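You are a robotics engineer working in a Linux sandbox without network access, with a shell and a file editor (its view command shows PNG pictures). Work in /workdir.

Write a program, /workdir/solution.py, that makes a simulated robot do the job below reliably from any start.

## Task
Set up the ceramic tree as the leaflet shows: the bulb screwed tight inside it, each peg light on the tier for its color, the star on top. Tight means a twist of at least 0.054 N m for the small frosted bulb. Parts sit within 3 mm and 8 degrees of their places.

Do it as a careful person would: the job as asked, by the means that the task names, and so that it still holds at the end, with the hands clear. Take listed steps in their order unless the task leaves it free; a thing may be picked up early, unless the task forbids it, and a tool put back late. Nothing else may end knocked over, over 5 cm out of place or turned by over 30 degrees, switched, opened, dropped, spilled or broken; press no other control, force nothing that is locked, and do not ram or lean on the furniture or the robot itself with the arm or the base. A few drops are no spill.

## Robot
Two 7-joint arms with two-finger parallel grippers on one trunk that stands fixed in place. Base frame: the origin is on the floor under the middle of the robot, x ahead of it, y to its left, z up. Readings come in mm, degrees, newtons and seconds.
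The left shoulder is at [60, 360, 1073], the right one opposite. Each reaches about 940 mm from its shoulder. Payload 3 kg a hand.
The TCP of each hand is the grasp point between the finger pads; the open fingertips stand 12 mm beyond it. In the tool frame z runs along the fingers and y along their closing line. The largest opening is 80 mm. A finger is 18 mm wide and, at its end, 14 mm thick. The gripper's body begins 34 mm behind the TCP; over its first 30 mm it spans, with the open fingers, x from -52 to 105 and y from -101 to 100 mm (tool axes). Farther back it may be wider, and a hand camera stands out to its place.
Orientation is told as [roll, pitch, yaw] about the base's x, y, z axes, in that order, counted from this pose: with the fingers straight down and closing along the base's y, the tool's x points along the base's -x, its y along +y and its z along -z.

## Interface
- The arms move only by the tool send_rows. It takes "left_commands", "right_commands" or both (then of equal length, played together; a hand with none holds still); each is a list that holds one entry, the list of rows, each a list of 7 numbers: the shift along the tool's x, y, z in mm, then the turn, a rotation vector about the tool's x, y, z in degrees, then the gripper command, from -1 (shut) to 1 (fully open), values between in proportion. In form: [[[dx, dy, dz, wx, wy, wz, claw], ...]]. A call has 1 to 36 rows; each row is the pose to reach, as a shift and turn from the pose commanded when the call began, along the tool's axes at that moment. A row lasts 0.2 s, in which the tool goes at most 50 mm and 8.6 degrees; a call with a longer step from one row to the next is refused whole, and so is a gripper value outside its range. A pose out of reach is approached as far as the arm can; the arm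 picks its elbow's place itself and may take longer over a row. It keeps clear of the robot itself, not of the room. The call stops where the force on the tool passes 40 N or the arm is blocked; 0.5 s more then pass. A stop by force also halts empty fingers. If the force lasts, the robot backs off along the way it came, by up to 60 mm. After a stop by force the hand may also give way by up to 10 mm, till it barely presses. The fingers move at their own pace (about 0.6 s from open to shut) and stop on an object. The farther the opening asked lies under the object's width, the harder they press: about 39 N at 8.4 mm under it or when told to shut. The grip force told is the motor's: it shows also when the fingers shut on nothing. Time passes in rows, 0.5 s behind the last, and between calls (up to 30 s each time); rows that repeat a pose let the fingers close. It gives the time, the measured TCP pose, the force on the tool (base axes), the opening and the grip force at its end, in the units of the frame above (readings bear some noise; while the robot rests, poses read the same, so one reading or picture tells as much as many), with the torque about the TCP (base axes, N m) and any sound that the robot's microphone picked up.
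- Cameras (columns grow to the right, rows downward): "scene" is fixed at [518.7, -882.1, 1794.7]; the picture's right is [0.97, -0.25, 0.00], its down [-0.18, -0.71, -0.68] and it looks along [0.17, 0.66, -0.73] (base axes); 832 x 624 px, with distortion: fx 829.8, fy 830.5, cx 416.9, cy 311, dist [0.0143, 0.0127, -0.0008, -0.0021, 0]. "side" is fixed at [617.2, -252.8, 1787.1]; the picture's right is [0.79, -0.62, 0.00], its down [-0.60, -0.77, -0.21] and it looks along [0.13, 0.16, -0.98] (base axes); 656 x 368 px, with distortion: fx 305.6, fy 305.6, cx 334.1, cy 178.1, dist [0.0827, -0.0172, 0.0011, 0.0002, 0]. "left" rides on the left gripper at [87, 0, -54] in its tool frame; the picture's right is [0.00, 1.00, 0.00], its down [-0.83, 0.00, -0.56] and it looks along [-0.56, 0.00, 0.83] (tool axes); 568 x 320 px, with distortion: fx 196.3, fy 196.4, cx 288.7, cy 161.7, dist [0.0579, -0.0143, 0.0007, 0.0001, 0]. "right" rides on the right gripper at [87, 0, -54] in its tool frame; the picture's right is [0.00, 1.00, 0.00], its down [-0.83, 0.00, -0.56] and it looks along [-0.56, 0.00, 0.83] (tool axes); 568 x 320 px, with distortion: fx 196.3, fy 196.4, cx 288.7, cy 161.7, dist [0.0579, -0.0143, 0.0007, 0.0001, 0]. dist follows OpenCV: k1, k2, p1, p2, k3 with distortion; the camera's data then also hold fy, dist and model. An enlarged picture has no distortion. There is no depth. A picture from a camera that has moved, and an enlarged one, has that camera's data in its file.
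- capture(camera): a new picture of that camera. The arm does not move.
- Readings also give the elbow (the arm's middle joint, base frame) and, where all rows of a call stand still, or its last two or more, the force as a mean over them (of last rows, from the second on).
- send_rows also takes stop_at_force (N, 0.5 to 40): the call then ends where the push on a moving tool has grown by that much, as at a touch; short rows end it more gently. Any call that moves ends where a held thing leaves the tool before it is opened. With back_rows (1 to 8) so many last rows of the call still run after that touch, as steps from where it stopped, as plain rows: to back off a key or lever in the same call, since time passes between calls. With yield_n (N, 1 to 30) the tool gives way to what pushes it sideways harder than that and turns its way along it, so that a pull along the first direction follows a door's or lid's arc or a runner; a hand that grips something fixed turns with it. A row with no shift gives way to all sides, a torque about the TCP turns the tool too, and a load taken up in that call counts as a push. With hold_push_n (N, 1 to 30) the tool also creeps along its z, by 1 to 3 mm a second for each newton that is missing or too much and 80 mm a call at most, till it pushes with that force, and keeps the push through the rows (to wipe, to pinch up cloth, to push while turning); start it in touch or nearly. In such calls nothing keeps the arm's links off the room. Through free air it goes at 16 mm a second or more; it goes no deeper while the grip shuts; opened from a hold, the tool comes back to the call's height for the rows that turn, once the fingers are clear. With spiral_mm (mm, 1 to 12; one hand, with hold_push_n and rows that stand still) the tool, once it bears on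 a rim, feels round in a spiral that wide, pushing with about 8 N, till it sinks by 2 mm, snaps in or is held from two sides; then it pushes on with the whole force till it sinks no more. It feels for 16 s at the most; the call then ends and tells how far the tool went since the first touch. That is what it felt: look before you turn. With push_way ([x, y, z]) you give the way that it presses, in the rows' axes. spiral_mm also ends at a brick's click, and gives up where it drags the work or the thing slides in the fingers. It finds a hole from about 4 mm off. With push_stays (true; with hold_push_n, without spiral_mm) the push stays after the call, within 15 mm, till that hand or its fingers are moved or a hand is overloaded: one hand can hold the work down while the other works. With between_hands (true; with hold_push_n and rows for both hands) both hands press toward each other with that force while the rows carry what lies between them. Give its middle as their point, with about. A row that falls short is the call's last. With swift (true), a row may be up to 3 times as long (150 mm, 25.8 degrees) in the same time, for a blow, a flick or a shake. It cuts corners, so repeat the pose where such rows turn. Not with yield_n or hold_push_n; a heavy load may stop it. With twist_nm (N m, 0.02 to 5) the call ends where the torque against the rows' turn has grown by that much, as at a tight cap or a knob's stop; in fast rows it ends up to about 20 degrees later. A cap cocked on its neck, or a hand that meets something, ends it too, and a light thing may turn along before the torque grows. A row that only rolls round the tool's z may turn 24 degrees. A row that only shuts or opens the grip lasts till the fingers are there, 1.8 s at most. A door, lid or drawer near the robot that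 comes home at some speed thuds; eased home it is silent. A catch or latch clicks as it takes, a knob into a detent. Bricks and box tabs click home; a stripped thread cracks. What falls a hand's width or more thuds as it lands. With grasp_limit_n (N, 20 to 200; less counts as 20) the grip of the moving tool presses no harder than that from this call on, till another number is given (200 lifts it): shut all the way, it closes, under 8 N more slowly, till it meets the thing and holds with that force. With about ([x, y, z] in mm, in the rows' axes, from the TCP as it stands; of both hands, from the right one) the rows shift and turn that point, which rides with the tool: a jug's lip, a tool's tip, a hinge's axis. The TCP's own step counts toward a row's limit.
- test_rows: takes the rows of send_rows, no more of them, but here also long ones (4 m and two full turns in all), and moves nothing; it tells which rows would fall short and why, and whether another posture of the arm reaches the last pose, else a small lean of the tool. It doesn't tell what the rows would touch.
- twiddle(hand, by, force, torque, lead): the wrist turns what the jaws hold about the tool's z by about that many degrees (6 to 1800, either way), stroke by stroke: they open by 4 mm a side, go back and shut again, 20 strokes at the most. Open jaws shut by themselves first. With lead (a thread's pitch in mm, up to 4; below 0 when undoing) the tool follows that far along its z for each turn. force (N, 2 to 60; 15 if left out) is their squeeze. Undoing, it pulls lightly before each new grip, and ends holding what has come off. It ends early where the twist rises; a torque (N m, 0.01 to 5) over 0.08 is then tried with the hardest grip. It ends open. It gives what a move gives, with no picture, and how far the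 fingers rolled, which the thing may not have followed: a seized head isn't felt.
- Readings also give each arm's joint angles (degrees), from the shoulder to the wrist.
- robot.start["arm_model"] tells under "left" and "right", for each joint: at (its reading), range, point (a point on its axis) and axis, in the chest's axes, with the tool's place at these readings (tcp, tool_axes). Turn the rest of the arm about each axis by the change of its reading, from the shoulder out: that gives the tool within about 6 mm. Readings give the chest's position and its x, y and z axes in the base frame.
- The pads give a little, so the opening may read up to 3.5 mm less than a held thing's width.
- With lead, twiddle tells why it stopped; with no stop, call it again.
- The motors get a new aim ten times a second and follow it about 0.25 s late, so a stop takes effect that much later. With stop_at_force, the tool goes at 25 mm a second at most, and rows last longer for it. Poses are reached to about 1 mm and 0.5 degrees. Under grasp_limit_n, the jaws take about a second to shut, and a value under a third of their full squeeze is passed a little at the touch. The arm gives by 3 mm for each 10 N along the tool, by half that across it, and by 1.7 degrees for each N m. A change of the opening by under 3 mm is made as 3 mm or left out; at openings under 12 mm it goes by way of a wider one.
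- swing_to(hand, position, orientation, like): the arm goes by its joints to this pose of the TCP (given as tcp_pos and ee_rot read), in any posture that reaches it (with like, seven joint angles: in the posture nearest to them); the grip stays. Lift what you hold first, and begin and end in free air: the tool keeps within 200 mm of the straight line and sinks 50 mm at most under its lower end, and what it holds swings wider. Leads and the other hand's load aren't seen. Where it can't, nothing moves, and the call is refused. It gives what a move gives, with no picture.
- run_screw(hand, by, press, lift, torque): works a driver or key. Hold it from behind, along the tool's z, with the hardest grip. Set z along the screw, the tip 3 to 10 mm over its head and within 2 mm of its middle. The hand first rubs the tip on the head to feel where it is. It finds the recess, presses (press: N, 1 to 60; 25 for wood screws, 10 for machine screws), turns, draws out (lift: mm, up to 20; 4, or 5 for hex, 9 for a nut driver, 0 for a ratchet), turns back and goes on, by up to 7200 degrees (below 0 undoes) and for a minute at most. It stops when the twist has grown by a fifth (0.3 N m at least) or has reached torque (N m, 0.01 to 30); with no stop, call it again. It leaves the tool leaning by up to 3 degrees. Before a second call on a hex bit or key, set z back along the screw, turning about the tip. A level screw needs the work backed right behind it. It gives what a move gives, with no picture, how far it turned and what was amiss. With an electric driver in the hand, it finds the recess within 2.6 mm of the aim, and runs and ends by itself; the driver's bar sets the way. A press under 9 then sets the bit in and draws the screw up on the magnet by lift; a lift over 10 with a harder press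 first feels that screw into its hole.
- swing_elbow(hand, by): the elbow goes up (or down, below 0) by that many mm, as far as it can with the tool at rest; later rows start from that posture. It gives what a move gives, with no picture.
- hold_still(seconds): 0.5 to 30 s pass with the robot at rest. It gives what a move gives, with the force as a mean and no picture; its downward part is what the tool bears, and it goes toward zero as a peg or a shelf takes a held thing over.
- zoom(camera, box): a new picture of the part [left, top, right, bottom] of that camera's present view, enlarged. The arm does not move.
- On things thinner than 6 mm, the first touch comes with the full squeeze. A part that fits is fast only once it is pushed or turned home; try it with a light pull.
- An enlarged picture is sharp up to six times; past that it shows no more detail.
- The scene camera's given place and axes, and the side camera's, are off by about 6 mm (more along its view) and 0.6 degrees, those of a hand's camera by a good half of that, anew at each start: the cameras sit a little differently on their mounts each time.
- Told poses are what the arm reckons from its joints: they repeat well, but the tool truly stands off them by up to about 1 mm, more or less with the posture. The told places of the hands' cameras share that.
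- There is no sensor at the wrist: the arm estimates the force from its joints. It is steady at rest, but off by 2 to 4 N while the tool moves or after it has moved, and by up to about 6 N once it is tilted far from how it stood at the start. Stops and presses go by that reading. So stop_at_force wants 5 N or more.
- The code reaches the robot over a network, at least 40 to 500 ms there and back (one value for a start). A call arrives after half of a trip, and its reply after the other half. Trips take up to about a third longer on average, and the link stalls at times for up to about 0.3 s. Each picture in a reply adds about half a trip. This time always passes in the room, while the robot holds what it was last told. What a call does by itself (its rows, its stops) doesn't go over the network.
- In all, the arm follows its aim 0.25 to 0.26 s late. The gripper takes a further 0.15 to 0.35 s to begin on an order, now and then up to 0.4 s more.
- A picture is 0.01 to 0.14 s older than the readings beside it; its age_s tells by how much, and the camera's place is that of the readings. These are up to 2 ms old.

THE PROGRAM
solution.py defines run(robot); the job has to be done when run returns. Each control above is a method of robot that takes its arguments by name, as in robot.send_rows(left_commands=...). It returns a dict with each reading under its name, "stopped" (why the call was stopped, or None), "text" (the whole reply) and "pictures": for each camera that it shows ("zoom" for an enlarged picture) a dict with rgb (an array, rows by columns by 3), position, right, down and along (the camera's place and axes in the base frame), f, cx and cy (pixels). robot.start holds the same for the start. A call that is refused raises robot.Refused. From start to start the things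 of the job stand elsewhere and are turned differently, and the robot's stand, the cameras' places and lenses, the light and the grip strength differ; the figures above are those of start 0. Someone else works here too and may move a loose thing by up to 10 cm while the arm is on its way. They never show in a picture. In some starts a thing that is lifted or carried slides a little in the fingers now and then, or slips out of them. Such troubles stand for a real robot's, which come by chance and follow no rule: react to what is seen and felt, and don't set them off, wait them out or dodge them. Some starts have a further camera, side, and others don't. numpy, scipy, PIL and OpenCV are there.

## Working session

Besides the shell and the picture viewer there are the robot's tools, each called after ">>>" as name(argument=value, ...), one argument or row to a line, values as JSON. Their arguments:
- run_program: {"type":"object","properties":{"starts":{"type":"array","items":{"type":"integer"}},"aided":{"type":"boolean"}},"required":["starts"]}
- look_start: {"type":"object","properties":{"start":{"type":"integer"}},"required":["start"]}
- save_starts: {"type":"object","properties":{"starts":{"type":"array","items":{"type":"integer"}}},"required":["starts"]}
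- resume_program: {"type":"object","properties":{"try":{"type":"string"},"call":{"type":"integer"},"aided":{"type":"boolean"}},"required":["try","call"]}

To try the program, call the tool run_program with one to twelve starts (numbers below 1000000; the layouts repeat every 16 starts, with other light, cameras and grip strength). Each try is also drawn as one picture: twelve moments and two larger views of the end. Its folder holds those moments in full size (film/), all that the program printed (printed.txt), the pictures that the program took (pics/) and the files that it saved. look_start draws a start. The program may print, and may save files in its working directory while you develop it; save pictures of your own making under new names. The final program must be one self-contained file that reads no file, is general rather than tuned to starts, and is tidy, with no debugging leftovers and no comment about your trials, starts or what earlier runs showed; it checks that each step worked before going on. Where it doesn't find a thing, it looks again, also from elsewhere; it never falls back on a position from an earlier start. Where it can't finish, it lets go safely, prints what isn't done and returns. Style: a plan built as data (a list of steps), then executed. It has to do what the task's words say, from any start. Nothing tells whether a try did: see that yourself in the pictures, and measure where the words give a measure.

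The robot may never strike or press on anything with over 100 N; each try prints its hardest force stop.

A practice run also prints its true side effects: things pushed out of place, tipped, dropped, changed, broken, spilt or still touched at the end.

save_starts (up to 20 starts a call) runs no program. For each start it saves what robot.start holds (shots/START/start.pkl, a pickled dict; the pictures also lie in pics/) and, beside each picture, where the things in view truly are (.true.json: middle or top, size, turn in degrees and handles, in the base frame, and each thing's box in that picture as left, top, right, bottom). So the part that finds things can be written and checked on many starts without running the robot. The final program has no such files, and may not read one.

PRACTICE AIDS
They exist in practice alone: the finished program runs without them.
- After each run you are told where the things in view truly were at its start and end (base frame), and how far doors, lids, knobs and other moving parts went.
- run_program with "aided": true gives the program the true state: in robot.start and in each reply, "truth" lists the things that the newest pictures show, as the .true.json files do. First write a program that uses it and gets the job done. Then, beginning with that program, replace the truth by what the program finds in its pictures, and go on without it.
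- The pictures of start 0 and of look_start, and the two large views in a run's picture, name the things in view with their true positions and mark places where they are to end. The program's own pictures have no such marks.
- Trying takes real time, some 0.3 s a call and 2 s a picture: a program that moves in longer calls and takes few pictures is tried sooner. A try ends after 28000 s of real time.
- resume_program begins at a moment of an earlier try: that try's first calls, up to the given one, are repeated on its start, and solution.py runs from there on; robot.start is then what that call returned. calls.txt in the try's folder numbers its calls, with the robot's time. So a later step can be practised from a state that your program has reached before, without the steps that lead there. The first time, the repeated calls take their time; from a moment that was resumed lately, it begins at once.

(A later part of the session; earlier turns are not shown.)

>>> run_program(
  starts=[2024,2025,2026,2027,2028,2029,2030,2031,2032,2036,2037,2033],
  aided=true,
)

```text
start 2024: the program ran to its end; ended at 992 s after 466 calls; force stops 0; side effects: none; picture: runs/024_start2024/film.png
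truly, at the start (base frame, mm): white tree stand middle [856.0, -1.0, 774.0], turned 4.0 degrees; green ceramic tree middle [775.0, 211.0, 857.0], turned -96.0 degrees; red peg light middle [614.0, -68.0, 769.0], turned 115.0 degrees; red peg light middle [768.0, -98.0, 769.0], turned 8.0 degrees; red peg light middle [640.0, -153.0, 769.0], turned -114.0 degrees; red peg light middle [730.0, -213.0, 780.0], turned -180.0 degrees; red peg light middle [726.0, -72.0, 769.0], turned 53.0 degrees; yellow peg light middle [580.0, -290.0, 769.0], turned -95.0 degrees; yellow peg light middle [780.0, -213.0, 780.0], turned -180.0 degrees; yellow peg light middle [647.0, -306.0, 769.0], turned -95.0 degrees; yellow peg light middle [730.0, -263.0, 780.0], turned -180.0 degrees; blue peg light middle [552.0, -117.0, 769.0], turned 53.0 degrees; blue peg light middle [651.0, 22.0, 769.0], turned -177.0 degrees; blue peg light middle [780.0, -263.0, 780.0], turned -180.0 degrees; gold tree star middle [622.0, 181.0, 791.0], turned -96.0 degrees; small frosted bulb middle [649.0, 127.0, 770.0], turned 15.0 degrees
truly, at the end (base frame, mm): white tree stand middle [713.0, 1.0, 774.0], turned 26.0 degrees; green ceramic tree middle [714.0, 3.0, 882.0], turned 146.0 degrees; red peg light middle [664.0, 63.0, 830.0], turned 40.0 degrees; red peg light middle [640.0, -25.0, 830.0], turned -84.0 degrees; red peg light middle [788.0, -19.0, 830.0], turned 64.0 degrees; red peg light middle [716.0, -76.0, 830.0], turned 169.0 degrees; red peg light middle [756.0, 67.0, 830.0], turned -11.0 degrees; yellow peg light middle [770.0, 13.0, 876.0], turned 176.0 degrees; yellow peg light middle [656.0, -9.0, 876.0], turned 177.0 degrees; yellow peg light middle [702.0, 59.0, 876.0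], turned 126.0 degrees; yellow peg light middle [724.0, -55.0, 876.0], turned 177.0 degrees; blue peg light middle [674.0, 4.0, 920.0], turned -39.0 degrees; blue peg light middle [734.0, 34.0, 920.0], turned 118.0 degrees; blue peg light middle [730.0, -33.0, 920.0], turned 177.0 degrees; gold tree star middle [713.0, 2.0, 999.0], turned -32.0 degrees; small frosted bulb middle [713.0, 1.0, 811.0], turned 118.0 degrees
The tree is set up.

start 2025: the program ran to its end; ended at 1076 s after 539 calls; force stops 0; side effects: none; picture: runs/024_start2025/film.png
truly, at the start (base frame, mm): white tree stand middle [865.0, -87.0, 774.0], turned -93.0 degrees; green ceramic tree middle [781.0, 161.0, 857.0], turned 84.0 degrees; red peg light middle [746.0, -202.0, 769.0], turned -140.0 degrees; red peg light middle [758.0, -204.0, 756.0], turned -13.0 degrees; red peg light middle [623.0, -375.0, 769.0], turned 60.0 degrees; red peg light middle [725.0, -320.0, 780.0], turned 180.0 degrees; red peg light middle [610.0, -201.0, 769.0], turned 60.0 degrees; yellow peg light middle [682.0, -54.0, 769.0], turned 110.0 degrees; yellow peg light middle [775.0, -320.0, 780.0], turned 180.0 degrees; yellow peg light middle [644.0, -118.0, 769.0], turned -42.0 degrees; yellow peg light middle [725.0, -370.0, 780.0], turned 180.0 degrees; blue peg light middle [760.0, -20.0, 769.0], turned 69.0 degrees; blue peg light middle [558.0, -156.0, 769.0], turned -35.0 degrees; blue peg light middle [775.0, -370.0, 780.0], turned 180.0 degrees; gold tree star middle [664.0, 131.0, 791.0], turned -97.0 degrees; small frosted bulb middle [685.0, 346.0, 761.0], turned -108.0 degrees
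truly, at the end (base frame, mm): white tree stand middle [633.0, -9.0, 774.0], turned -87.0 degrees; green ceramic tree middle [631.0, -10.0, 882.0], turned -87.0 degrees; red peg light middle [612.0, -85.0, 830.0], turned 75.0 degrees; red peg light middle [697.0, -52.0, 830.0], turned 26.0 degrees; red peg light middle [554.0, -14.0, 830.0], turned 4.0 degrees; red peg light middle [693.0, 39.0, 830.0], turned 55.0 degrees; red peg light middle [604.0, 63.0, 830.0], turned -77.0 degrees; yellow peg light middle [589.0, 29.0, 876.0], turned 82.0 degrees; yellow peg light middle [671.0, 33.0, 876.0], turned 71.0 degrees; yellow peg light middle [593.0, -53.0, 876.0], turned -82.0 degrees; yellow peg light middle [675.0, -49.0, 876.0], turned -131.0 degrees; blue peg light middle [650.0, 25.0, 920.0], turned 73.0 degrees; blue peg light middle [653.0, -43.0, 920.0], turned -32.0 degrees; blue peg light middle [593.0, -12.0, 920.0], turned 80.0 degrees; gold tree star middle [632.0, -10.0, 999.0], turned -89.0 degrees; small frosted bulb middle [633.0, -9.0, 811.0], turned 142.0 degrees
Could not set the red pegs into their tier: the red part is not where it was.
The tree is set up.

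start 2026: the program ran to its end; ended at 1007 s after 491 calls; force stops 0; side effects: none; picture: runs/024_start2026/film.png
truly, at the start (base frame, mm): white tree stand middle [842.0, 88.0, 774.0], turned -177.0 degrees; green ceramic tree middle [758.0, 373.0, 857.0], turned -69.0 degrees; red peg light middle [619.0, 33.0, 769.0], turned 11.0 degrees; red peg light middle [584.0, -206.0, 769.0], turned -72.0 degrees; red peg light middle [607.0, -1.0, 769.0], turned 115.0 degrees; red peg light middle [715.0, -113.0, 780.0], turned 178.0 degrees; red peg light middle [565.0, 141.0, 769.0], turned 4.0 degrees; yellow peg light middle [622.0, -243.0, 769.0], turned 26.0 degrees; yellow peg light middle [765.0, -115.0, 780.0], turned 178.0 degrees; yellow peg light middle [679.0, 93.0, 769.0], turned -157.0 degrees; yellow peg light middle [713.0, -163.0, 780.0], turned 178.0 degrees; blue peg light middle [713.0, 35.0, 769.0], turned -58.0 degrees; blue peg light middle [565.0, 27.0, 769.0], turned 67.0 degrees; blue peg light middle [763.0, -165.0, 780.0], turned 178.0 degrees; gold tree star middle [680.0, 259.0, 791.0], turned -68.0 degrees; small frosted bulb middle [590.0, 360.0, 762.0], turned -164.0 degrees
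truly, at the end (base frame, mm): white tree stand middle [720.0, 80.0, 774.0], turned 145.0 degrees; green ceramic tree middle [721.0, 81.0, 882.0], turned 115.0 degrees; red peg light middle [710.0, 158.0, 830.0], turned -131.0 degrees; red peg light middle [643.0, 95.0, 830.0], turned -61.0 degrees; red peg light middle [790.0, 113.0, 830.0], turned -102.0 degrees; red peg light middle [682.0, 12.0, 830.0], turned 156.0 degrees; red peg light middle [773.0, 23.0, 830.0], turned -140.0 degrees; yellow peg light middle [774.0, 61.0, 876.0], turned -84.0 degrees; yellow peg light middle [700.0, 26.0, 876.0], turned 159.0 degrees; yellow peg light middle [665.0, 100.0, 876.0], turned 159.0 degrees; yellow peg light middle [740.0, 135.0, 876.0], turned 97.0 degrees; blue peg light middle [755.0, 97.0, 920.0], turned -153.0 degrees; blue peg light middle [688.0, 103.0, 920.0], turned -42.0 degrees; blue peg light middle [716.0, 42.0, 920.0], turned -175.0 degrees; gold tree star middle [720.0, 80.0, 999.0], turned -66.0 degrees; small frosted bulb middle [720.0, 80.0, 811.0], turned 30.0 degrees
The tree is set up.

start 2027: the program ran to its end; ended at 1021 s after 479 calls; force stops 0; side effects: none; picture: runs/024_start2027/film.png
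truly, at the start (base frame, mm): white tree stand middle [858.0, 59.0, 774.0], turned -91.0 degrees; green ceramic tree middle [772.0, 293.0, 857.0], turned -84.0 degrees; red peg light middle [734.0, -13.0, 769.0], turned 104.0 degrees; red peg light middle [627.0, -258.0, 769.0], turned -110.0 degrees; red peg light middle [679.0, -61.0, 769.0], turned 155.0 degrees; red peg light middle [725.0, -170.0, 780.0], turned 180.0 degrees; red peg light middle [570.0, 55.0, 769.0], turned -96.0 degrees; yellow peg light middle [822.0, -287.0, 769.0], turned -120.0 degrees; yellow peg light middle [775.0, -170.0, 780.0], turned 180.0 degrees; yellow peg light middle [718.0, -67.0, 769.0], turned -4.0 degrees; yellow peg light middle [725.0, -220.0, 780.0], turned -180.0 degrees; blue peg light middle [763.0, -37.0, 769.0], turned 38.0 degrees; blue peg light middle [804.0, -57.0, 769.0], turned 129.0 degrees; blue peg light middle [775.0, -220.0, 780.0], turned -180.0 degrees; gold tree star middle [628.0, 234.0, 791.0], turned -84.0 degrees; small frosted bulb middle [703.0, 97.0, 761.0], turned -50.0 degrees
truly, at the end (base frame, mm): white tree stand middle [771.0, 93.0, 774.0], turned -157.0 degrees; green ceramic tree middle [772.0, 93.0, 882.0], turned 113.0 degrees; red peg light middle [765.0, 170.0, 830.0], turned -26.0 degrees; red peg light middle [696.0, 111.0, 830.0], turned -80.0 degrees; red peg light middle [843.0, 122.0, 830.0], turned 12.0 degrees; red peg light middle [731.0, 26.0, 830.0], turned -83.0 degrees; red peg light middle [822.0, 33.0, 830.0], turned 132.0 degrees; yellow peg light middle [793.0, 146.0, 876.0], turned 54.0 degrees; yellow peg light middle [749.0, 39.0, 876.0], turned -113.0 degrees; yellow peg light middle [825.0, 71.0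, 876.0], turned 109.0 degrees; yellow peg light middle [718.0, 115.0, 876.0], turned -143.0 degrees; blue peg light middle [807.0, 108.0, 920.0], turned -164.0 degrees; blue peg light middle [766.0, 54.0, 920.0], turned 144.0 degrees; blue peg light middle [740.0, 116.0, 920.0], turned 157.0 degrees; gold tree star middle [771.0, 92.0, 999.0], turned -70.0 degrees; small frosted bulb middle [771.0, 93.0, 811.0], turned 18.0 degrees
Could not look closely at the parts that lie: the bulb part is not where it was.
The tree is set up.

start 2028: the program ran to its end; ended at 777 s after 428 calls; force stops 0; side effects: none; picture: runs/024_start2028/film.png
truly, at the start (base frame, mm): white tree stand middle [829.0, 50.0, 774.0], turned -72.0 degrees; green ceramic tree middle [751.0, 294.0, 857.0], turned -112.0 degrees; red peg light middle [656.0, -67.0, 769.0], turned -98.0 degrees; red peg light middle [639.0, 77.0, 769.0], turned -30.0 degrees; red peg light middle [586.0, -156.0, 769.0], turned 67.0 degrees; red peg light middle [725.0, -170.0, 780.0], turned 180.0 degrees; red peg light middle [675.0, 101.0, 769.0], turned 8.0 degrees; yellow peg light middle [561.0, -126.0, 769.0], turned -128.0 degrees; yellow peg light middle [775.0, -170.0, 780.0], turned 180.0 degrees; yellow peg light middle [669.0, 28.0, 769.0], turned 88.0 degrees; yellow peg light middle [725.0, -220.0, 780.0], turned -180.0 degrees; blue peg light middle [676.0, -13.0, 769.0], turned -37.0 degrees; blue peg light middle [617.0, -78.0, 769.0], turned 139.0 degrees; blue peg light middle [775.0, -220.0, 780.0], turned -180.0 degrees; gold tree star middle [619.0, 298.0, 791.0], turned -110.0 degrees; small frosted bulb middle [593.0, 427.0, 761.0], turned 162.0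 degrees
truly, at the end (base frame, mm): white tree stand middle [772.0, 86.0, 774.0], turned -115.0 degrees; green ceramic tree middle [771.0, 84.0, 882.0], turned -24.0 degrees; red peg light middle [694.0, 93.0, 830.0], turned -72.0 degrees; red peg light middle [740.0, 14.0, 830.0], turned 68.0 degrees; red peg light middle [839.0, 124.0, 830.0], turned -159.0 degrees; red peg light middle [755.0, 161.0, 830.0], turned 34.0 degrees; red peg light middle [830.0, 33.0, 830.0], turned 135.0 degrees; yellow peg light middle [792.0, 31.0, 876.0], turned 103.0 degrees; yellow peg light middle [751.0, 139.0, 876.0], turned 36.0 degrees; yellow peg light middle [826.0, 106.0, 876.0], turned -56.0 degrees; yellow peg light middle [718.0, 64.0, 876.0], turned 139.0 degrees; blue peg light middle [749.0, 117.0, 920.0], turned -91.0 degrees; blue peg light middle [810.0, 89.0, 920.0], turned 69.0 degrees; blue peg light middle [755.0, 50.0, 920.0], turned -159.0 degrees; gold tree star middle [772.0, 85.0, 999.0], turned -24.0 degrees; small frosted bulb middle [772.0, 86.0, 811.0], turned -81.0 degrees
The tree is set up.

start 2029: the program ran to its end; ended at 806 s after 459 calls; force stops 0; side effects: none; picture: runs/024_start2029/film.png
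truly, at the start (base frame, mm): white tree stand middle [856.0, 62.0, 774.0], turned 0.0 degrees; green ceramic tree middle [748.0, 315.0, 857.0], turned -162.0 degrees; red peg light middle [650.0, 144.0, 769.0], turned 121.0 degrees; red peg light middle [710.0, -23.0, 769.0], turned 53.0 degrees; red peg light middle [676.0, -299.0, 769.0], turned 159.0 degrees; red peg light middle [733.0, -157.0, 780.0], turned -175.0 degrees; red peg light middle [608.0, -154.0, 769.0], turned -169.0 degrees; yellow peg light middle [660.0, 66.0, 769.0], turned -15.0 degrees; yellow peg light middle [783.0, -153.0, 780.0], turned -175.0 degrees; yellow peg light middle [717.0, 90.0, 769.0], turned -101.0 degrees; yellow peg light middle [737.0, -207.0, 780.0], turned -175.0 degrees; blue peg light middle [646.0, 22.0, 769.0], turned 150.0 degrees; blue peg light middle [669.0, -38.0, 769.0], turned -106.0 degrees; blue peg light middle [787.0, -203.0, 780.0], turned -175.0 degrees; gold tree star middle [608.0, 278.0, 791.0], turned -93.0 degrees; small frosted bulb middle [703.0, 171.0, 761.0], turned -174.0 degrees
truly, at the end (base frame, mm): white tree stand middle [772.0, 82.0, 774.0], turned -38.0 degrees; green ceramic tree middle [772.0, 82.0, 882.0], turned -128.0 degrees; red peg light middle [708.0, 38.0, 830.0], turned -173.0 degrees; red peg light middle [795.0, 7.0, 830.0], turned 114.0 degrees; red peg light middle [851.0, 79.0, 830.0], turned -74.0 degrees; red peg light middle [711.0, 129.0, 830.0], turned -169.0 degrees; red peg light middle [800.0, 155.0, 830.0], turned 19.0 degrees; yellow peg light middle [831.0, 89.0, 876.0], turned 127.0 degrees; yellow peg light middle [766.0, 139.0, 876.0], turned 20.0 degrees; yellow peg light middle [780.0, 24.0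, 876.0], turned 86.0 degrees; yellow peg light middle [716.0, 75.0, 876.0], turned 102.0 degrees; blue peg light middle [742.0, 106.0, 920.0], turned 37.0 degrees; blue peg light middle [809.0, 96.0, 920.0], turned 96.0 degrees; blue peg light middle [768.0, 43.0, 920.0], turned -169.0 degrees; gold tree star middle [773.0, 82.0, 999.0], turned -128.0 degrees; small frosted bulb middle [772.0, 82.0, 811.0], turned -154.0 degrees
The tree is set up.

start 2030: the program ran to its end; ended at 1125 s after 594 calls; force stops 0; side effects: none; picture: runs/024_start2030/film.png
truly, at the start (base frame, mm): white tree stand middle [854.0, 28.0, 774.0], turned 90.0 degrees; green ceramic tree middle [738.0, 301.0, 857.0], turned 11.0 degrees; red peg light middle [898.0, -121.0, 769.0], turned -150.0 degrees; red peg light middle [708.0, 17.0, 769.0], turned -13.0 degrees; red peg light middle [716.0, -53.0, 769.0], turned -14.0 degrees; red peg light middle [725.0, -170.0, 780.0], turned 180.0 degrees; red peg light middle [758.0, 115.0, 769.0], turned -179.0 degrees; yellow peg light middle [701.0, 85.0, 769.0], turned 36.0 degrees; yellow peg light middle [775.0, -170.0, 780.0], turned 180.0 degrees; yellow peg light middle [826.0, 128.0, 769.0], turned 84.0 degrees; yellow peg light middle [725.0, -220.0, 780.0], turned -180.0 degrees; blue peg light middle [568.0, 55.0, 769.0], turned 44.0 degrees; blue peg light middle [674.0, -48.0, 769.0], turned 168.0 degrees; blue peg light middle [775.0, -220.0, 780.0], turned -180.0 degrees; gold tree star middle [600.0, 223.0, 791.0], turned -91.0 degrees; small frosted bulb middle [592.0, 97.0, 761.0], turned -114.0 degrees
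truly, at the end (base frame, mm): white tree stand middle [742.0, 64.0, 774.0], turned 81.0 degrees; green ceramic tree middle [741.0, 64.0, 882.0], turned -124.0 degrees; red peg light middle [768.0, -10.0, 830.0], turned -30.0 degrees; red peg light middle [677.0, 107.0, 830.0], turned -90.0 degrees; red peg light middle [763.0, 138.0, 830.0], turned -136.0 degrees; red peg light middle [680.0, 15.0, 830.0], turned 50.0 degrees; red peg light middle [820.0, 65.0, 830.0], turned 49.0 degrees; yellow peg light middle [731.0, 120.0, 876.0], turned 70.0 degrees; yellow peg light middle [685.0, 52.0, 876.0], turned 176.0 degrees; yellow peg light middle [799.0, 74.0, 876.0], turned -55.0 degrees; yellow peg light middle [753.0, 6.0, 876.0], turned -179.0 degrees; blue peg light middle [777.0, 80.0, 920.0], turned -50.0 degrees; blue peg light middle [709.0, 85.0, 920.0], turned 73.0 degrees; blue peg light middle [739.0, 24.0, 920.0], turned -170.0 degrees; gold tree star middle [742.0, 63.0, 999.0], turned -124.0 degrees; small frosted bulb middle [742.0, 64.0, 811.0], turned 156.0 degrees
Could not set the red pegs into their tier: the red part slipped out of the fingers.
Could not look closely at the parts that lie: the red part is not where it was.
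The tree is set up.

start 2031: the program ran to its end; ended at 1037 s after 547 calls; force stops 0; side effects: none; picture: runs/024_start2031/film.png
truly, at the start (base frame, mm): white tree stand middle [863.0, 14.0, 774.0], turned 144.0 degrees; green ceramic tree middle [763.0, 254.0, 857.0], turned -83.0 degrees; red peg light middle [579.0, 75.0, 769.0], turned -168.0 degrees; red peg light middle [740.0, 49.0, 769.0], turned 25.0 degrees; red peg light middle [672.0, -93.0, 769.0], turned 73.0 degrees; red peg light middle [725.0, -220.0, 780.0], turned 180.0 degrees; red peg light middle [640.0, -78.0, 756.0], turned -152.0 degrees; yellow peg light middle [706.0, 40.0, 769.0], turned 6.0 degrees; yellow peg light middle [775.0, -220.0, 780.0], turned 180.0 degrees; yellow peg light middle [679.0, -57.0, 769.0], turned -83.0 degrees; yellow peg light middle [725.0, -270.0, 780.0], turned 180.0 degrees; blue peg light middle [651.0, -56.0, 769.0], turned -47.0 degrees; blue peg light middle [776.0, -118.0, 769.0], turned -57.0 degrees; blue peg light middle [775.0, -270.0, 780.0], turned 180.0 degrees; gold tree star middle [621.0, 193.0, 791.0], turned -83.0 degrees; small frosted bulb middle [567.0, 237.0, 761.0], turned 156.0 degrees
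truly, at the end (base frame, mm): white tree stand middle [731.0, 43.0, 774.0], turned 114.0 degrees; green ceramic tree middle [729.0, 43.0, 882.0], turned -96.0 degrees; red peg light middle [714.0, 119.0, 830.0], turned -173.0 degrees; red peg light middle [699.0, -28.0, 830.0], turned 19.0 degrees; red peg light middle [653.0, 51.0, 830.0], turned 21.0 degrees; red peg light middle [798.0, 83.0, 830.0], turned -52.0 degrees; red peg light middle [789.0, -8.0, 830.0], turned -139.0 degrees; yellow peg light middle [767.0, -2.0, 876.0], turned 45.0 degrees; yellow peg light middle [686.0, 6.0, 876.0], turned -141.0 degrees; yellow peg light middle [775.0, 80.0, 876.0], turned 122.0 degrees; yellow peg light middle [694.0, 88.0, 876.0], turned 46.0 degrees; blue peg light middle [753.0, 75.0, 920.0], turned 112.0 degrees; blue peg light middle [692.0, 47.0, 920.0], turned -138.0 degrees; blue peg light middle [747.0, 8.0, 920.0], turned -163.0 degrees; gold tree star middle [731.0, 43.0, 999.0], turned -96.0 degrees; small frosted bulb middle [731.0, 43.0, 811.0], turned -174.0 degrees
The tree is set up.

start 2032: the program ran to its end; ended at 1127 s after 537 calls; force stops 1, the hardest at 40 N; side effects: none; picture: runs/024_start2032/film.png
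truly, at the start (base frame, mm): white tree stand middle [854.0, 13.0, 774.0], turned 37.0 degrees; green ceramic tree middle [774.0, 255.0, 857.0], turned -95.0 degrees; red peg light middle [592.0, -281.0, 769.0], turned 43.0 degrees; red peg light middle [748.0, -351.0, 769.0], turned -145.0 degrees; red peg light middle [851.0, -75.0, 756.0], turned -147.0 degrees; red peg light middle [719.0, -204.0, 780.0], turned 178.0 degrees; red peg light middle [840.0, -322.0, 769.0], turned 21.0 degrees; yellow peg light middle [587.0, -190.0, 769.0], turned 150.0 degrees; yellow peg light middle [769.0, -206.0, 780.0], turned 178.0 degrees; yellow peg light middle [681.0, -65.0, 769.0], turned -172.0 degrees; yellow peg light middle [717.0, -254.0, 780.0], turned 178.0 degrees; blue peg light middle [661.0, -21.0, 769.0], turned 113.0 degrees; blue peg light middle [573.0, -105.0, 756.0], turned -122.0 degrees; blue peg light middle [767.0, -256.0, 780.0], turned 178.0 degrees; gold tree star middle [622.0, 222.0, 791.0], turned -95.0 degrees; small frosted bulb middle [637.0, 363.0, 770.0], turned 170.0 degrees
truly, at the end (base frame, mm): white tree stand middle [670.0, 52.0, 774.0], turned -59.0 degrees; green ceramic tree middle [671.0, 53.0, 882.0], turned 121.0 degrees; red peg light middle [728.0, 0.0, 830.0], turned -105.0 degrees; red peg light middle [653.0, 128.0, 830.0], turned 115.0 degrees; red peg light middle [639.0, -19.0, 830.0], turned 64.0 degrees; red peg light middle [592.0, 59.0, 830.0], turned 76.0 degrees; red peg light middle [737.0, 92.0, 830.0], turned -159.0 degrees; yellow peg light middle [655.0, -4.0, 876.0], turned 106.0 degrees; yellow peg light middle [684.0, 108.0, 876.0], turned 88.0 degrees; yellow peg light middle [614.0, 66.0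, 876.0], turned 127.0 degrees; yellow peg light middle [726.0, 38.0, 876.0], turned -92.0 degrees; blue peg light middle [703.0, 72.0, 920.0], turned 175.0 degrees; blue peg light middle [636.0, 71.0, 920.0], turned -176.0 degrees; blue peg light middle [670.0, 13.0, 920.0], turned -121.0 degrees; gold tree star middle [670.0, 52.0, 999.0], turned -60.0 degrees; small frosted bulb middle [670.0, 52.0, 811.0], turned 5.0 degrees
Could not set the tree on the stand: the right arm was held up.
The tree is set up.

start 2036: the program ran to its end; ended at 1245 s after 580 calls; force stops 0; side effects: none; picture: runs/024_start2036/film.png
truly, at the start (base frame, mm): white tree stand middle [859.0, -18.0, 774.0], turned 38.0 degrees; green ceramic tree middle [750.0, 214.0, 857.0], turned -96.0 degrees; red peg light middle [559.0, 12.0, 769.0], turned -152.0 degrees; red peg light middle [809.0, -326.0, 769.0], turned -18.0 degrees; red peg light middle [927.0, -136.0, 769.0], turned -62.0 degrees; red peg light middle [725.0, -220.0, 780.0], turned 180.0 degrees; red peg light middle [754.0, -368.0, 769.0], turned 53.0 degrees; yellow peg light middle [740.0, -64.0, 769.0], turned -132.0 degrees; yellow peg light middle [775.0, -220.0, 780.0], turned 180.0 degrees; yellow peg light middle [783.0, -365.0, 769.0], turned 122.0 degrees; yellow peg light middle [725.0, -270.0, 780.0], turned -180.0 degrees; blue peg light middle [621.0, -225.0, 769.0], turned -63.0 degrees; blue peg light middle [599.0, -266.0, 769.0], turned 178.0 degrees; blue peg light middle [775.0, -270.0, 780.0], turned -180.0 degrees; gold tree star middle [597.0, 183.0, 791.0], turned -96.0 degrees; small frosted bulb middle [559.0, 317.0, 761.0], turned -135.0 degrees
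truly, at the end (base frame, mm): white tree stand middle [670.0, 18.0, 774.0], turned 81.0 degrees; green ceramic tree middle [672.0, 19.0, 882.0], turned 139.0 degrees; red peg light middle [723.0, 76.0, 830.0], turned 90.0 degrees; red peg light middle [595.0, 0.0, 830.0], turned -108.0 degrees; red peg light middle [743.0, -13.0, 830.0], turned -164.0 degrees; red peg light middle [631.0, 85.0, 830.0], turned 67.0 degrees; red peg light middle [664.0, -60.0, 830.0], turned 3.0 degrees; yellow peg light middle [667.0, 75.0, 876.0], turned 14.0 degrees; yellow peg light middle [729.0, 22.0, 876.0], turned -12.0 degrees; yellow peg light middle [614.0, 14.0, 876.0], turned 65.0 degrees; yellow peg light middle [675.0, -40.0, 876.0], turned -124.0 degrees; blue peg light middle [633.0, 26.0, 920.0], turned -164.0 degrees; blue peg light middle [697.0, 47.0, 920.0], turned 77.0 degrees; blue peg light middle [684.0, -19.0, 920.0], turned -160.0 degrees; gold tree star middle [671.0, 18.0, 999.0], turned -40.0 degrees; small frosted bulb middle [670.0, 18.0, 811.0], turned 154.0 degrees
Could not set the red pegs into their tier: the red part slipped out of the fingers.
Could not set the red pegs into their tier: the red part is not where it was.
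The tree is set up.

start 2037: the program ran to its end; ended at 1095 s after 476 calls; force stops 0; side effects: none; picture: runs/024_start2037/film.png
truly, at the start (base frame, mm): white tree stand middle [820.0, 116.0, 774.0], turned 165.0 degrees; green ceramic tree middle [781.0, 360.0, 857.0], turned 3.0 degrees; red peg light middle [872.0, -47.0, 769.0], turned -28.0 degrees; red peg light middle [886.0, -77.0, 769.0], turned 19.0 degrees; red peg light middle [614.0, -217.0, 769.0], turned 109.0 degrees; red peg light middle [725.0, -120.0, 780.0], turned 180.0 degrees; red peg light middle [623.0, 143.0, 769.0], turned 80.0 degrees; yellow peg light middle [667.0, 69.0, 769.0], turned -135.0 degrees; yellow peg light middle [775.0, -120.0, 780.0], turned 180.0 degrees; yellow peg light middle [580.0, -113.0, 769.0], turned -132.0 degrees; yellow peg light middle [725.0, -170.0, 780.0], turned 180.0 degrees; blue peg light middle [692.0, -223.0, 769.0], turned -127.0 degrees; blue peg light middle [620.0, 76.0, 769.0], turned 33.0 degrees; blue peg light middle [775.0, -170.0, 780.0], turned 180.0 degrees; gold tree star middle [668.0, 319.0, 791.0], turned -86.0 degrees; small frosted bulb middle [769.0, 240.0, 761.0], turned 45.0 degrees
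truly, at the end (base frame, mm): white tree stand middle [771.0, 112.0, 774.0], turned 128.0 degrees; green ceramic tree middle [771.0, 113.0, 882.0], turned -142.0 degrees; red peg light middle [774.0, 34.0, 830.0], turned 57.0 degrees; red peg light middle [698.0, 85.0, 830.0], turned 8.0 degrees; red peg light middle [846.0, 90.0, 830.0], turned -33.0 degrees; red peg light middle [723.0, 173.0, 830.0], turned 67.0 degrees; red peg light middle [815.0, 177.0, 830.0], turned -45.0 degrees; yellow peg light middle [764.0, 54.0, 876.0], turned -67.0 degrees; yellow peg light middle [714.0, 119.0, 876.0], turned 163.0 degrees; yellow peg light middle [829.0, 105.0, 876.0], turned 147.0 degrees; yellow peg light middle [778.0, 169.0, 876.0], turned 142.0 degrees; blue peg light middle [810.0, 117.0, 920.0], turned 121.0 degrees; blue peg light middle [747.0, 143.0, 920.0], turned -79.0 degrees; blue peg light middle [757.0, 76.0, 920.0], turned -157.0 degrees; gold tree star middle [771.0, 112.0, 999.0], turned -143.0 degrees; small frosted bulb middle [771.0, 112.0, 811.0], turned -87.0 degrees
The tree is set up.

start 2033: the program ran to its end; ended at 891 s after 465 calls; force stops 0; side effects: none; picture: runs/024_start2033/film.png
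truly, at the start (base frame, mm): white tree stand middle [822.0, -43.0, 774.0], turned -84.0 degrees; green ceramic tree middle [735.0, 166.0, 857.0], turned 4.0 degrees; red peg light middle [617.0, -314.0, 769.0], turned -92.0 degrees; red peg light middle [649.0, -37.0, 769.0], turned -86.0 degrees; red peg light middle [571.0, -127.0, 769.0], turned 128.0 degrees; red peg light middle [725.0, -220.0, 780.0], turned 180.0 degrees; red peg light middle [741.0, -367.0, 769.0], turned -122.0 degrees; yellow peg light middle [617.0, -218.0, 769.0], turned -130.0 degrees; yellow peg light middle [775.0, -220.0, 780.0], turned 180.0 degrees; yellow peg light middle [836.0, -315.0, 769.0], turned 54.0 degrees; yellow peg light middle [725.0, -270.0, 780.0], turned -180.0 degrees; blue peg light middle [644.0, -8.0, 769.0], turned 164.0 degrees; blue peg light middle [658.0, -91.0, 769.0], turned 94.0 degrees; blue peg light middle [775.0, -270.0, 780.0], turned -180.0 degrees; gold tree star middle [601.0, 177.0, 791.0], turned -92.0 degrees; small frosted bulb middle [612.0, 344.0, 762.0], turned 52.0 degrees
truly, at the end (base frame, mm): white tree stand middle [639.0, 20.0, 774.0], turned -97.0 degrees; green ceramic tree middle [638.0, 20.0, 882.0], turned -67.0 degrees; red peg light middle [646.0, -57.0, 830.0], turned -116.0 degrees; red peg light middle [715.0, 3.0, 830.0], turned -31.0 degrees; red peg light middle [567.0, -9.0, 830.0], turned 75.0 degrees; red peg light middle [588.0, 80.0, 830.0], turned 140.0 degrees; red peg light middle [680.0, 88.0, 830.0], turned 102.0 degrees; yellow peg light middle [585.0, 43.0, 876.0], turned -122.0 degrees; yellow peg light middle [693.0, -1.0, 876.0], turned -127.0 degrees; yellow peg light middle [661.0, 75.0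, 876.0], turned -145.0 degrees; yellow peg light middle [618.0, -33.0, 876.0], turned -157.0 degrees; blue peg light middle [644.0, 59.0, 920.0], turned -67.0 degrees; blue peg light middle [670.0, -3.0, 920.0], turned 162.0 degrees; blue peg light middle [604.0, 6.0, 920.0], turned -156.0 degrees; gold tree star middle [639.0, 21.0, 999.0], turned -66.0 degrees; small frosted bulb middle [639.0, 20.0, 811.0], turned -162.0 degrees
The tree is set up.
```

```bash
cd /workdir; for s in 2025 2027 2030 2032 2036; do echo == $s; grep -nE "TROUBLE|SLIDE|REPLAN|WORLD" runs/024_start$s/dbg.txt | cut -c1-220; done; cat lg.sh; cat dbg.py | head -140
```

```text
== 2025
86:[  76  164.8]   WORLD red peg light [ 746. -202.  769.] -> [ 719. -196.  756.] tcp dist 43
87:[  76  164.8]   WORLD red peg light [ 758. -204.  756.] -> [ 750. -203.  756.] tcp dist 16
164:[ 143  353.2]   WORLD small frosted bulb [631. -11. 820.] -> [630. -10. 811.] tcp dist 8
242:[ 201  476.4] TROUBLE run:2226 | <lambda>:2204 | mount:2103 | <genexpr>:2103 | transfer:1984 | pick:2311 | reach_for:1863 | locate:1800 the red part is not where it was
== 2027
50:[  41   91.7]   WORLD small frosted bulb [646.   0. 761.] -> [645.  -5. 761.] tcp dist 7
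52:[  42   94.0]   WORLD small frosted bulb [645.  -5. 761.] -> [645. -15. 761.] tcp dist 60
61:[  47  109.1] TROUBLE run:2226 | examine:1843 | locate:1800 the bulb part is not where it was
152:[ 116  326.0]   WORLD small frosted bulb [770.  91. 820.] -> [768.  92. 811.] tcp dist 8
== 2030
100:[  85  178.6]   SLIDE red tool axes [ 4.3 -0.2  3.8] base [-4.8 -3.2 -0.6] tilt 2
176:[ 150  363.2]   WORLD small frosted bulb [740.  60. 820.] -> [738.  61. 811.] tcp dist 8
183:[ 155  381.7]   WORLD small frosted bulb [738.  61. 811.] -> [742.  64. 811.] tcp dist 6
184:[ 155  381.7]   WORLD white tree stand [739.  60. 774.] -> [742.  64. 774.] tcp dist 38
273:[ 231  511.0] TROUBLE run:2226 | <lambda>:2204 | mount:2103 | <genexpr>:2103 | transfer:1988 | place:1996 | insert:1912 | bring_over:1886 | travel:1703 | move:2317 | move:1038 the red part slipped out of the fingers
308:[ 252  557.9] TROUBLE run:2226 | examine:1843 | locate:1800 the red part is not where it was
== 2032
80:[  69  157.1]   WORLD small frosted bulb [718. 436. 761.] -> [708. 439. 761.] tcp dist 11
136:[ 120  340.5]   WORLD small frosted bulb [670.  52. 820.] -> [670.  51. 811.] tcp dist 8
166:[ 141  400.5] TROUBLE run:2226 | mount_tree:2113 | free:2083 | <genexpr>:2083 | park:2008 | transfer:1984 | pick:2311 | reach_for:1866 | move:2317 | move:1040 the right arm was held up
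493:[ 407  901.2]   WORLD red peg light [727. 105. 834.] -> [727. 106. 830.] tcp dist 172
494:[ 407  901.2]   WORLD red peg light [637. 123. 834.] -> [637. 124. 830.] tcp dist 172
495:[ 407  901.2]   WORLD red peg light [738.  14. 834.] -> [738.  15. 830.] tcp dist 172
496:[ 407  901.2]   WORLD yellow peg light [725.  68. 880.] -> [725.  69. 876.] tcp dist 122
497:[ 407  901.2]   WORLD yellow peg light [654. 108. 880.] -> [654. 109. 876.] tcp dist 122
== 2036
47:[  40   89.3]   WORLD small frosted bulb [640. 396. 761.] -> [635. 398. 761.] tcp dist 21
136:[ 121  342.6]   WORLD small frosted bulb [671.  18. 818.] -> [669.  16. 811.] tcp dist 7
256:[ 220  533.6]   WORLD yellow peg light [ 783. -365.  769.] -> [ 820. -349.  758.] tcp dist 98
258:[ 220  533.6] TROUBLE run:2226 | <lambda>:2204 | mount:2103 | <genexpr>:2103 | transfer:1986 | pick:1879 | move:2317 | move:1038 the red part slipped out of the fingers
259:[ 221  535.6]   WORLD yellow peg light [ 820. -349.  758.] -> [ 822. -354.  756.] tcp dist 100
362:[ 304  711.5]   WORLD red peg light [ 660. -401.  756.] -> [ 677. -449.  756.] tcp dist 54
365:[ 305  711.5] TROUBLE run:2226 | <lambda>:2204 | mount:2103 | <genexpr>:2103 | transfer:1984 | pick:2311 | reach_for:1863 | locate:1800 the red part is not where it was
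534:[ 445  987.9]   WORLD red peg light [741.  52. 834.] -> [742.  52. 830.] tcp dist 173
#!/bin/bash
awk -v a=$2 -v b=$3 '{n=substr($0,2,4)+0} n>=a&&n<=b' runs/$1*/dbg.txt | grep -v "^\[.*\]       [a-z]* \[.*tilt [0-9]* " | grep -v "      miss" | cut -c1-${W:-200}


# ======== debugging harness
import pickle, time, traceback
np.set_printoptions(precision=1, suppress=True, linewidth=200)
_F = open("dbg.txt", "w"); _V = []; _S = dict(calls=0, truth=[], job=None, t0=time.time(), clock=0)
def _p(*a):
    print(f"[{_S['calls']:4d} {_S['clock']:6.1f}]", *a, file=_F); _F.flush()
def _kind(n):
    k = [c for c in ('red', 'yellow', 'blue', 'stand', 'star', 'bulb') if c in n]; return k[0] if k else 'tree'
_H = {'stand': 24, 'tree': 98.5, 'star': 29.5, 'bulb': 26.5}
def _err(kind, pose):
    c = carry(pose, _H.get(kind, 19.5) * UP)
    T = [t for t in _S['truth'] if _kind(t['name']) == kind]
    if not T: return ''
    t = min(T, key=lambda t: norm(c - t['centre']))
    return f"ERR {c - t['centre']} tilt {tilt_of(pose):.1f}/{t['tilt']}" + (f" yaw {yaw_of(pose):.1f}/{t['yaw']}" if kind in ('tree', 'star', 'stand') else '')
_W = {}
def _watch(T):
    j = _S['job']
    for name in {t['name'] for t in T}:
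        new = [np.array(t['centre'], float) for t in T if t['name'] == name]; old = _W.setdefault(name, []); n = COUNTS.get(_kind(name), 1)
        for c in new:
            if not any(norm(c - o) < 2.5 for o in old):
                gone = [k for k, o in enumerate(old) if not any(norm(o - x) < 2.5 for x in new)]
                if len(old) < n or not gone: old.append(c); continue
                k = min(gone, key=lambda k: norm(old[k] - c)); d = min(norm(c - place_of(h.tool)) for h in j.hands)
                if not any(h.load and (h.load.kind == _kind(name) or h.load.kind in BIG_PARTS) for h in j.hands) and norm(c - old[k]) > 4: _p('  WORLD', name, old[k], '->', c, 'tcp dist %.0f' % d)
                old[k] = c
_G = {}
def _slide(T):
    for h in _S['job'].hands:
        L = [t for t in T if h.load and _kind(t['name']) == h.load.kind]
        if not L:
            if not h.load: _G.pop(h.name, None)
            continue
        c = carry(h.tool @ h.grasp, _H.get(h.load.kind, 19.5) * UP); t = min(L, key=lambda t: norm(c - t['centre']))
        if norm(c - t['centre']) > 25: continue
        loc = carry(inv(h.tool), t['centre']); old = _G.get(h.name)
        if old and old[0] is h.source and norm(loc - old[1]) > 2.5: _p('  SLIDE', h.load.kind, 'tool axes', loc - old[1], 'base', h.tool[:3, :3] @ (loc - old[1]), 'tilt', t['tilt'])
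        _G[h.name] = (h.source, loc)
_call = Hand.call
def call(self, control, **a):
    _S['calls'] += 1
    r = _call(self, control, **a)
    _S['clock'] = r.get('clock', _S['clock'])
    if r.get('truth'): _S['truth'] = r['truth']; _watch(r['truth']); _slide(r['truth'])
    if control not in ('zoom', 'test_rows'):
        o = {k: v for k, v in a.items() if not k.endswith('commands')}
        _p('    ', control, self.name[0], place_of(self.tool), orientation_of(self.tool), 'w', self.width, 'F', self.reading('contact_force'), 'Tz', self.reading('ft_torque')[2], 'J', self.reading('joint angles').round().astype(int), 'E', self.reading('elbow').round().astype(int), o or '', r.get('stopped') or '', [l for l in r['text'].split('\n') if 'sound' in l or 'heard' in l] or '')
    if control == 'twiddle': _p({k: v for k, v in r.items() if not k.startswith(('left', 'right', 'chest', 'text', 'truth'))})
    if control == 'test_rows' and any('short' in k for k in r): _p('   test_rows', r['text'][:300])
    return r
Hand.call = call
_zoom = Hand.zoom
def zoom(self, box):
    v = _zoom(self, box); v.n = _S['calls']; j = _S['job']; P = j.scene.parts
    _V.append(dict(n=v.n, hand=self.name, camera=v.camera, tool=v.tool, gain=self.gain, opening=v.opening, load=v.load, truth=_S['truth'], grasp=self.grasp if self.load else None,
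                   held=P.index(self.load) if self.load in P else None, parts=[(p.kind, p.pose, P.index(p.base) if p.base else None) for p in P]))
    return v
Hand.zoom = zoom
_fit = fit_part
def fit_part(views, part, *a, **k):
    pose, q = _fit(views, part, *a, **k)
    who = [f.name for f in traceback.extract_stack(limit=4)[:-1] if f.name != 'fit_resting'][-1]
    if not who.startswith('search'):
        d = inv(part.pose) @ pose
        _p('  fit', who, part.kind, [v.n for v in views], 'q %.2f' % q, 'moved', Part(part.kind, pose).middle - part.middle, 'turn', Rotation.from_matrix(pose[:3, :3] @ part.pose[:3, :3].T).as_rotvec(degrees=True), _err(part.kind, pose))
    return pose, q
_pick = Job.reach_for
def pick(self, m):
    T = m.take; G = m.goal @ m.grip.tool
    _p('MOVE', m.hand.name, m.part.kind, 'seat' if m.base else 'park', 'up' if m.part.upright else 'lying', place_of(T), orientation_of(T), '->', place_of(G), orientation_of(G), 'cost %.2f' % m.cost, 'skew', m.grip.skew, 'w', m.grip.width)
    r = _pick(self, m)
    if not r: _p('REPLAN')
    return r
Job.reach_for = pick
_move = Hand.move
def move(self, *stops, **k):
    _move(self, *stops, **k)
    if self.miss(stops[-1]) > 1.0: _p('      miss', place_of(self.tool) - place_of(stops[-1]))
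Hand.move = move
def _logged(name):
    f = getattr(Job, name)
    def g(*a):
        r = f(*a[1:]) if name == 'tighten' else f(*a); _p('  ', name.upper(), '%.3f' % r); return r
    setattr(Job, name, g)
_logged('height_over'); _logged('tighten'); _logged('bulb_excess')
_id = Job.identify
def identify(self, views):
    t = time.time(); r = _id(self, views)
    _p('IDENTIFY', r, len(self.scene.parts), 'table', self.scene.ground and self.scene.ground.height, '%.0fs' % (time.time() - t))
    g = self.scene.ground
    if g: _p('      boards', [(place_of(b.pose)[:2], round(yaw_of(b.pose)), b.half) for b in g.boards])
    if r and 'first' not in _S: _S['first'] = ([(p.kind, p.pose) for p in self.scene.parts], {**g.__dict__, 'boards': [dict(b.__dict__) for b in g.boards]})
    for p in self.scene.parts: _p('     ', p.kind, p.middle, 'tilt %.0f' % tilt_of(p.pose), 'on ' + p.base.kind if p.base else '')
    return r
Job.identify = identify
_rec = Job.recover
def recover(self):
    _p('TROUBLE', ' | '.join(f'{f.name}:{f.lineno}' for f in traceback.extract_tb(__import__('sys').exc_info()[2])), __import__('sys').exc_info()[1]); _rec(self)
Job.recover = recover
_init = Job.__init__
def init(self, robot):
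    _S['job'] = self; _init(self, robot)
Job.__init__ = init
_run = run
def run(robot):
    try: _run(robot)
    except Exception: _p(traceback.format_exc()); print(traceback.format_exc()[-900:])
    finally:
        j = _S['job']; g = j.scene.ground
        pickle.dump(dict(views=_V, ground=g and {**g.__dict__, 'boards': [b.__dict__ for b in g.boards]}, first=_S.get('first'), mounts={h.name: (h.mount, h.mount) for h in j.hands}), open('dbg.pkl', 'wb'))
        _p('END real %.0fs cpu %.0fs' % (time.time() - _S['t0'], time.process_time()))
```

```bash
cd /workdir; W=260 ./lg.sh 024_start2032 128 160; echo; W=220 ./lg.sh 024_start2032 400 409
```

```text
[ 128  366.2]      send_rows r [ 488.5 -449.2 1104.1] [ 0.  -0.1  0.1] w 36.3 F [ 0.1  2.3 -0.3] Tz 0.41 J [  2 -21 -12 135  -5  65  -8] E [  22 -379 1397]   
[ 129  370.4]      send_rows l [657.4  75.7 890.3] [  0.1 -20.  -59.8] w 34.1 F [-0.1  1.5  0.9] Tz 0.15 J [ 15  28  10 114  18  23 -52] E [ 268  290 1315]   
[ 131  375.1]      send_rows l [694.7  66.1 890.2] [   0.2  -19.9 -150.1] w 34.1 F [-1.1 -0.8 -1.3] Tz 0.09 J [   3   49   25   75   -3   71 -126] E [ 345  308 1225]   
[ 132  375.1]   fit bulb_excess bulb [130, 132] q 0.86 moved [-0.4 -0.8  1.2] turn [0. 0. 0.] ERR [ 0.2 -0.2  0.1] tilt 0.0/0
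[ 132  375.1]    BULB_EXCESS 1.703
[ 133  383.5]      send_rows l [ 490.6  449.9 1102.9] [-0.1 -0.2 -0.3] w 34.1 F [-0.7 -0.4 -0.6] Tz 0.01 J [-21 -20   8 135   3  65 -15] E [  33  337 1398]   
[ 134  385.0]      swing_to l [ 489.7  450.1 1102.8] [-0.1 -0.2 -0.3] w 34.1 F [-0.6 -0.1  0.1] Tz 0.14 J [  0 -21 -11 135  -4  65  -9] E [  24  375 1397] {'hand': 'left', 'position': [490.0, 450.0, 1102.9], 'orientation': [0, 0, 0], 'like': [0.3, -20.5, -11.1
[ 135  385.0] MOVE right red park lying [852.  -75.  764.5] [   0.    30.  -172.3] -> [ 754.5 -420.5  762.6] [-0.  0.  0.] cost 5.06 skew 0.0 w 39
[ 136  391.6]      send_rows r [ 780.8 -118.7  860.6] [  0.   26.8 168.8] w 51.3 F [-1.5  0.5  0.5] Tz 0.07 J [  15   44    4   91  -38   25 -119] E [ 328 -281 1242]   
[ 137  394.1]      send_rows r [812.9 -81.1 832.8] [   0.1   29.8 -172.4] w 51.3 F [-0.1  0.6  1.2] Tz 0.23 J [  11   55   11   81  -40   19 -138] E [ 356 -289 1190]   
[ 138  394.1]   fit locate red [138] q 0.96 moved [0.2 0.  0. ] turn [-0.   0.   0.5] ERR [ 0.4 -0.1 -1.1] tilt 95.5/95
[ 139  396.2]      send_rows r [839.6 -78.1 786. ] [   0.    30.  -171.8] w 51.3 F [-1.4  1.7  1.3] Tz 0.17 J [  11   66   12   68  -39   21 -141] E [ 372 -283 1130]   
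[ 140  396.2]   fit locate red [138, 140] q 0.93 moved [-0.1 -0.1  0. ] turn [-0.  -0.   0.1] ERR [ 0.3 -0.2 -1.1] tilt 95.5/95
[ 141  400.5]      send_rows r [850.6 -75.8 765.5] [   0.    29.9 -171.8] w 51.3 F [-0.9  0.7  2.6] Tz 0.29 J [  11   71   12   61  -38   22 -144] E [ 375 -279 1098]  stopped in row 18 (right hand): the force on the tool passed its limit at 40 N (the readings 
[ 141  400.5] TROUBLE run:2226 | mount_tree:2113 | free:2083 | <genexpr>:2083 | park:2008 | transfer:1984 | pick:2311 | reach_for:1866 | move:2317 | move:1040 the right arm was held up
[ 142  402.0]      send_rows r [850.7 -75.8 765.5] [   0.    30.  -171.8] w 51.3 F [-0.6  1.1  2. ] Tz 0.27 J [  11   71   12   61  -38   22 -144] E [ 375 -279 1098]   
[ 143  403.9]      send_rows r [833.6 -78.7 795.7] [   0.    30.  -171.8] w 51.3 F [0.  1.8 1. ] Tz 0.18 J [  11   63   12   71  -40   20 -140] E [ 370 -285 1144]   
[ 144  410.3]      send_rows r [ 523.7 -413.8 1072.3] [-0.   2.8 18.5] w 51.3 F [0.4 1.9 0.4] Tz 0.21 J [  6 -13 -12 132  -4  63 -22] E [  71 -376 1399]   
[ 145  412.8]      send_rows r [ 490.3 -450.  1102.5] [ 0.  -0.1  0.3] w 51.3 F [ 0.9  2.9 -0.7] Tz 0.06 J [  4 -21 -14 135  -5  65  -8] E [  24 -382 1397]   
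[ 146  415.1]      send_rows l [ 599.9  329.9 1100.3] [-0.1 -0.1 -0.1] w 34.1 F [-1.   0.3  0.7] Tz 0.15 J [  6  -2  -3 117   0  65   3] E [ 129  357 1392]   
[ 148  417.9]      send_rows l [ 600.2  109.9 1099.9] [-0.1 -0.1 -0.1] w 34.1 F [-1.7  1.   0.1] Tz 0.02 J [ 17   7   8 105  -1  68  25] E [ 171  314 1377]   
[ 150  420.4]      send_rows l [ 730.2  200.3 1079.8] [-0.2 12.1 -0.1] w 34.1 F [-1.9 -0.4 -0.3] Tz 0.03 J [10 36  4 63  0 92 13] E [ 308  311 1280]   
[ 152  424.1]      send_rows l [ 489.7  449.2 1103.4] [ 0.1  0.1 -0. ] w 34.1 F [ 0.2 -0.9 -0.3] Tz -0.01 J [ -4 -20  -7 135  -3  65 -10] E [  26  368 1398]   
[ 153  426.4]      send_rows r [ 599.9 -330.1 1099.7] [-0.1  0.1 -0.3] w 51.3 F [0.9 0.8 0.5] Tz 0.1 J [ 10  -2  -7 117   0  66   4] E [ 130 -357 1392]   
[ 155  429.3]      send_rows r [ 599.8 -109.9 1099.9] [-0.1  0.1 -0.2] w 51.3 F [ 0.7 -0.6 -1. ] Tz 0.17 J [ 20   7   5 105  -1  68  26] E [ 171 -312 1376]   
[ 157  431.8]      send_rows r [ 730.  -199.9 1079.5] [-0.1 11.9  0.2] w 51.3 F [ 1.6 -0.3 -0.3] Tz 0.04 J [12 36  1 63  2 92 13] E [ 306 -306 1280]   
[ 158  431.8] IDENTIFY True 16 table 748.8797659102656 4s
[ 158  431.8]       boards [(array([739.9, 258.5]), 176, array([145.4, 110.7])), (array([ 743.6, -205.5]), 177, array([111. ,  85.8]))]
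[ 159  438.9]      send_rows r [829.4 -88.9 830.7] [  0.1 -20.   29.7] w 51.3 F [0.  0.3 0.8] Tz 0.15 J [ 14  58   8  71  -4  32 -10] E [ 361 -276 1170]   

[ 400  888.0]      send_rows r [670.1  52.4 981.6] [  0.    0.2 150.3] w 17.2 F [1.  0.6 1.1] Tz 0.29 J [  57   44  -34   74   24   69 -128] E [ 244 -159 1253] {'grasp_limit_n': 200}  
[ 401  889.3]      send_rows r [670.1  52.2 984.9] [ -0.1   0.2 150.2] w 17.2 F [ 0.7  0.7 -6.2] Tz 0.21 J [  57   44  -34   74   24   69 -128] E [ 244 -160 1255]   
[ 402  895.0]      send_rows r [671.   52.7 984.9] [ 0.1  0.2 31. ] w 16.5 F [-0.2  0.3 -3.3] Tz 0.31 J [ 66  51 -51  72  39  75 -15] E [ 230 -131 1232]   
[ 403  895.0]   fit check_load tree [403] q 0.98 moved [-0.  -0.  -0.4] turn [-0.   0.  -6.8] ERR [-0.1  0.7  0.6] tilt 0.1/0 yaw 54.1/54.0
[ 404  896.6]      send_rows r [670.3  52.6 985.7] [ 0.   0.3 37.7] w 16.5 F [ 1.   0.5 -4.7] Tz 0.24 J [ 66  50 -50  72  38  75 -21] E [ 231 -133 1234]   
[ 405  897.7]      send_rows r [670.7  52.1 987. ] [ 0.1  0.  38.1] w 16.5 F [ 0.7  0.5 -4.6] Tz 0.21 J [ 66  50 -50  72  38  74 -21] E [ 230 -134 1235]   
[ 406  899.4]      send_rows r [670.   52.7 983.4] [ 0.1  0.  38.1] w 16.5 F [-0.1  0.9 -4.3] Tz 0.16 J [ 66  50 -50  72  38  74 -21] E [ 230 -133 1235]   
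[ 407  901.2]   WORLD red peg light [727. 105. 834.] -> [727. 106. 830.] tcp dist 172
[ 407  901.2]   WORLD red peg light [637. 123. 834.] -> [637. 124. 830.] tcp dist 172
[ 407  901.2]   WORLD red peg light [738.  14. 834.] -> [738.  15. 830.] tcp dist 172
[ 407  901.2]   WORLD yellow peg light [725.  68. 880.] -> [725.  69. 876.] tcp dist 122
[ 407  901.2]   WORLD yellow peg light [654. 108. 880.] -> [654. 109. 876.] tcp dist 122
[ 407  901.2]      send_rows r [670.   52.7 983.4] [ 0.1  0.  38.1] w 35.4 F [ 0.7  1.6 -0.5] Tz 0.14 J [ 66  50 -50  72  38  74 -21] E [ 230 -133 1235]   
[ 408  903.3]      send_rows r [ 669.8   52.4 1040. ] [ 0.1  0.  38.1] w 35.4 F [ 0.6  0.6 -0.6] Tz 0.02 J [ 65  48 -52  67  36  80 -20] E [ 231 -142 1246]   
[ 409  903.3]   fit sits_well tree [409] q 1.00 moved [-0.1  0.3 -0.2] turn [-0.1 -0.   0. ] ERR [-0.8  0.8  0.6] tilt 0.1/0 yaw 61.0/61.0
[ 409  903.3]   fit locate tree [409] q 1.00 moved [-0.1  0.3 -0.2] turn [-0.1 -0.   0. ] ERR [-0.8  0.8  0.6] tilt 0.1/0 yaw 61.0/61.0
```

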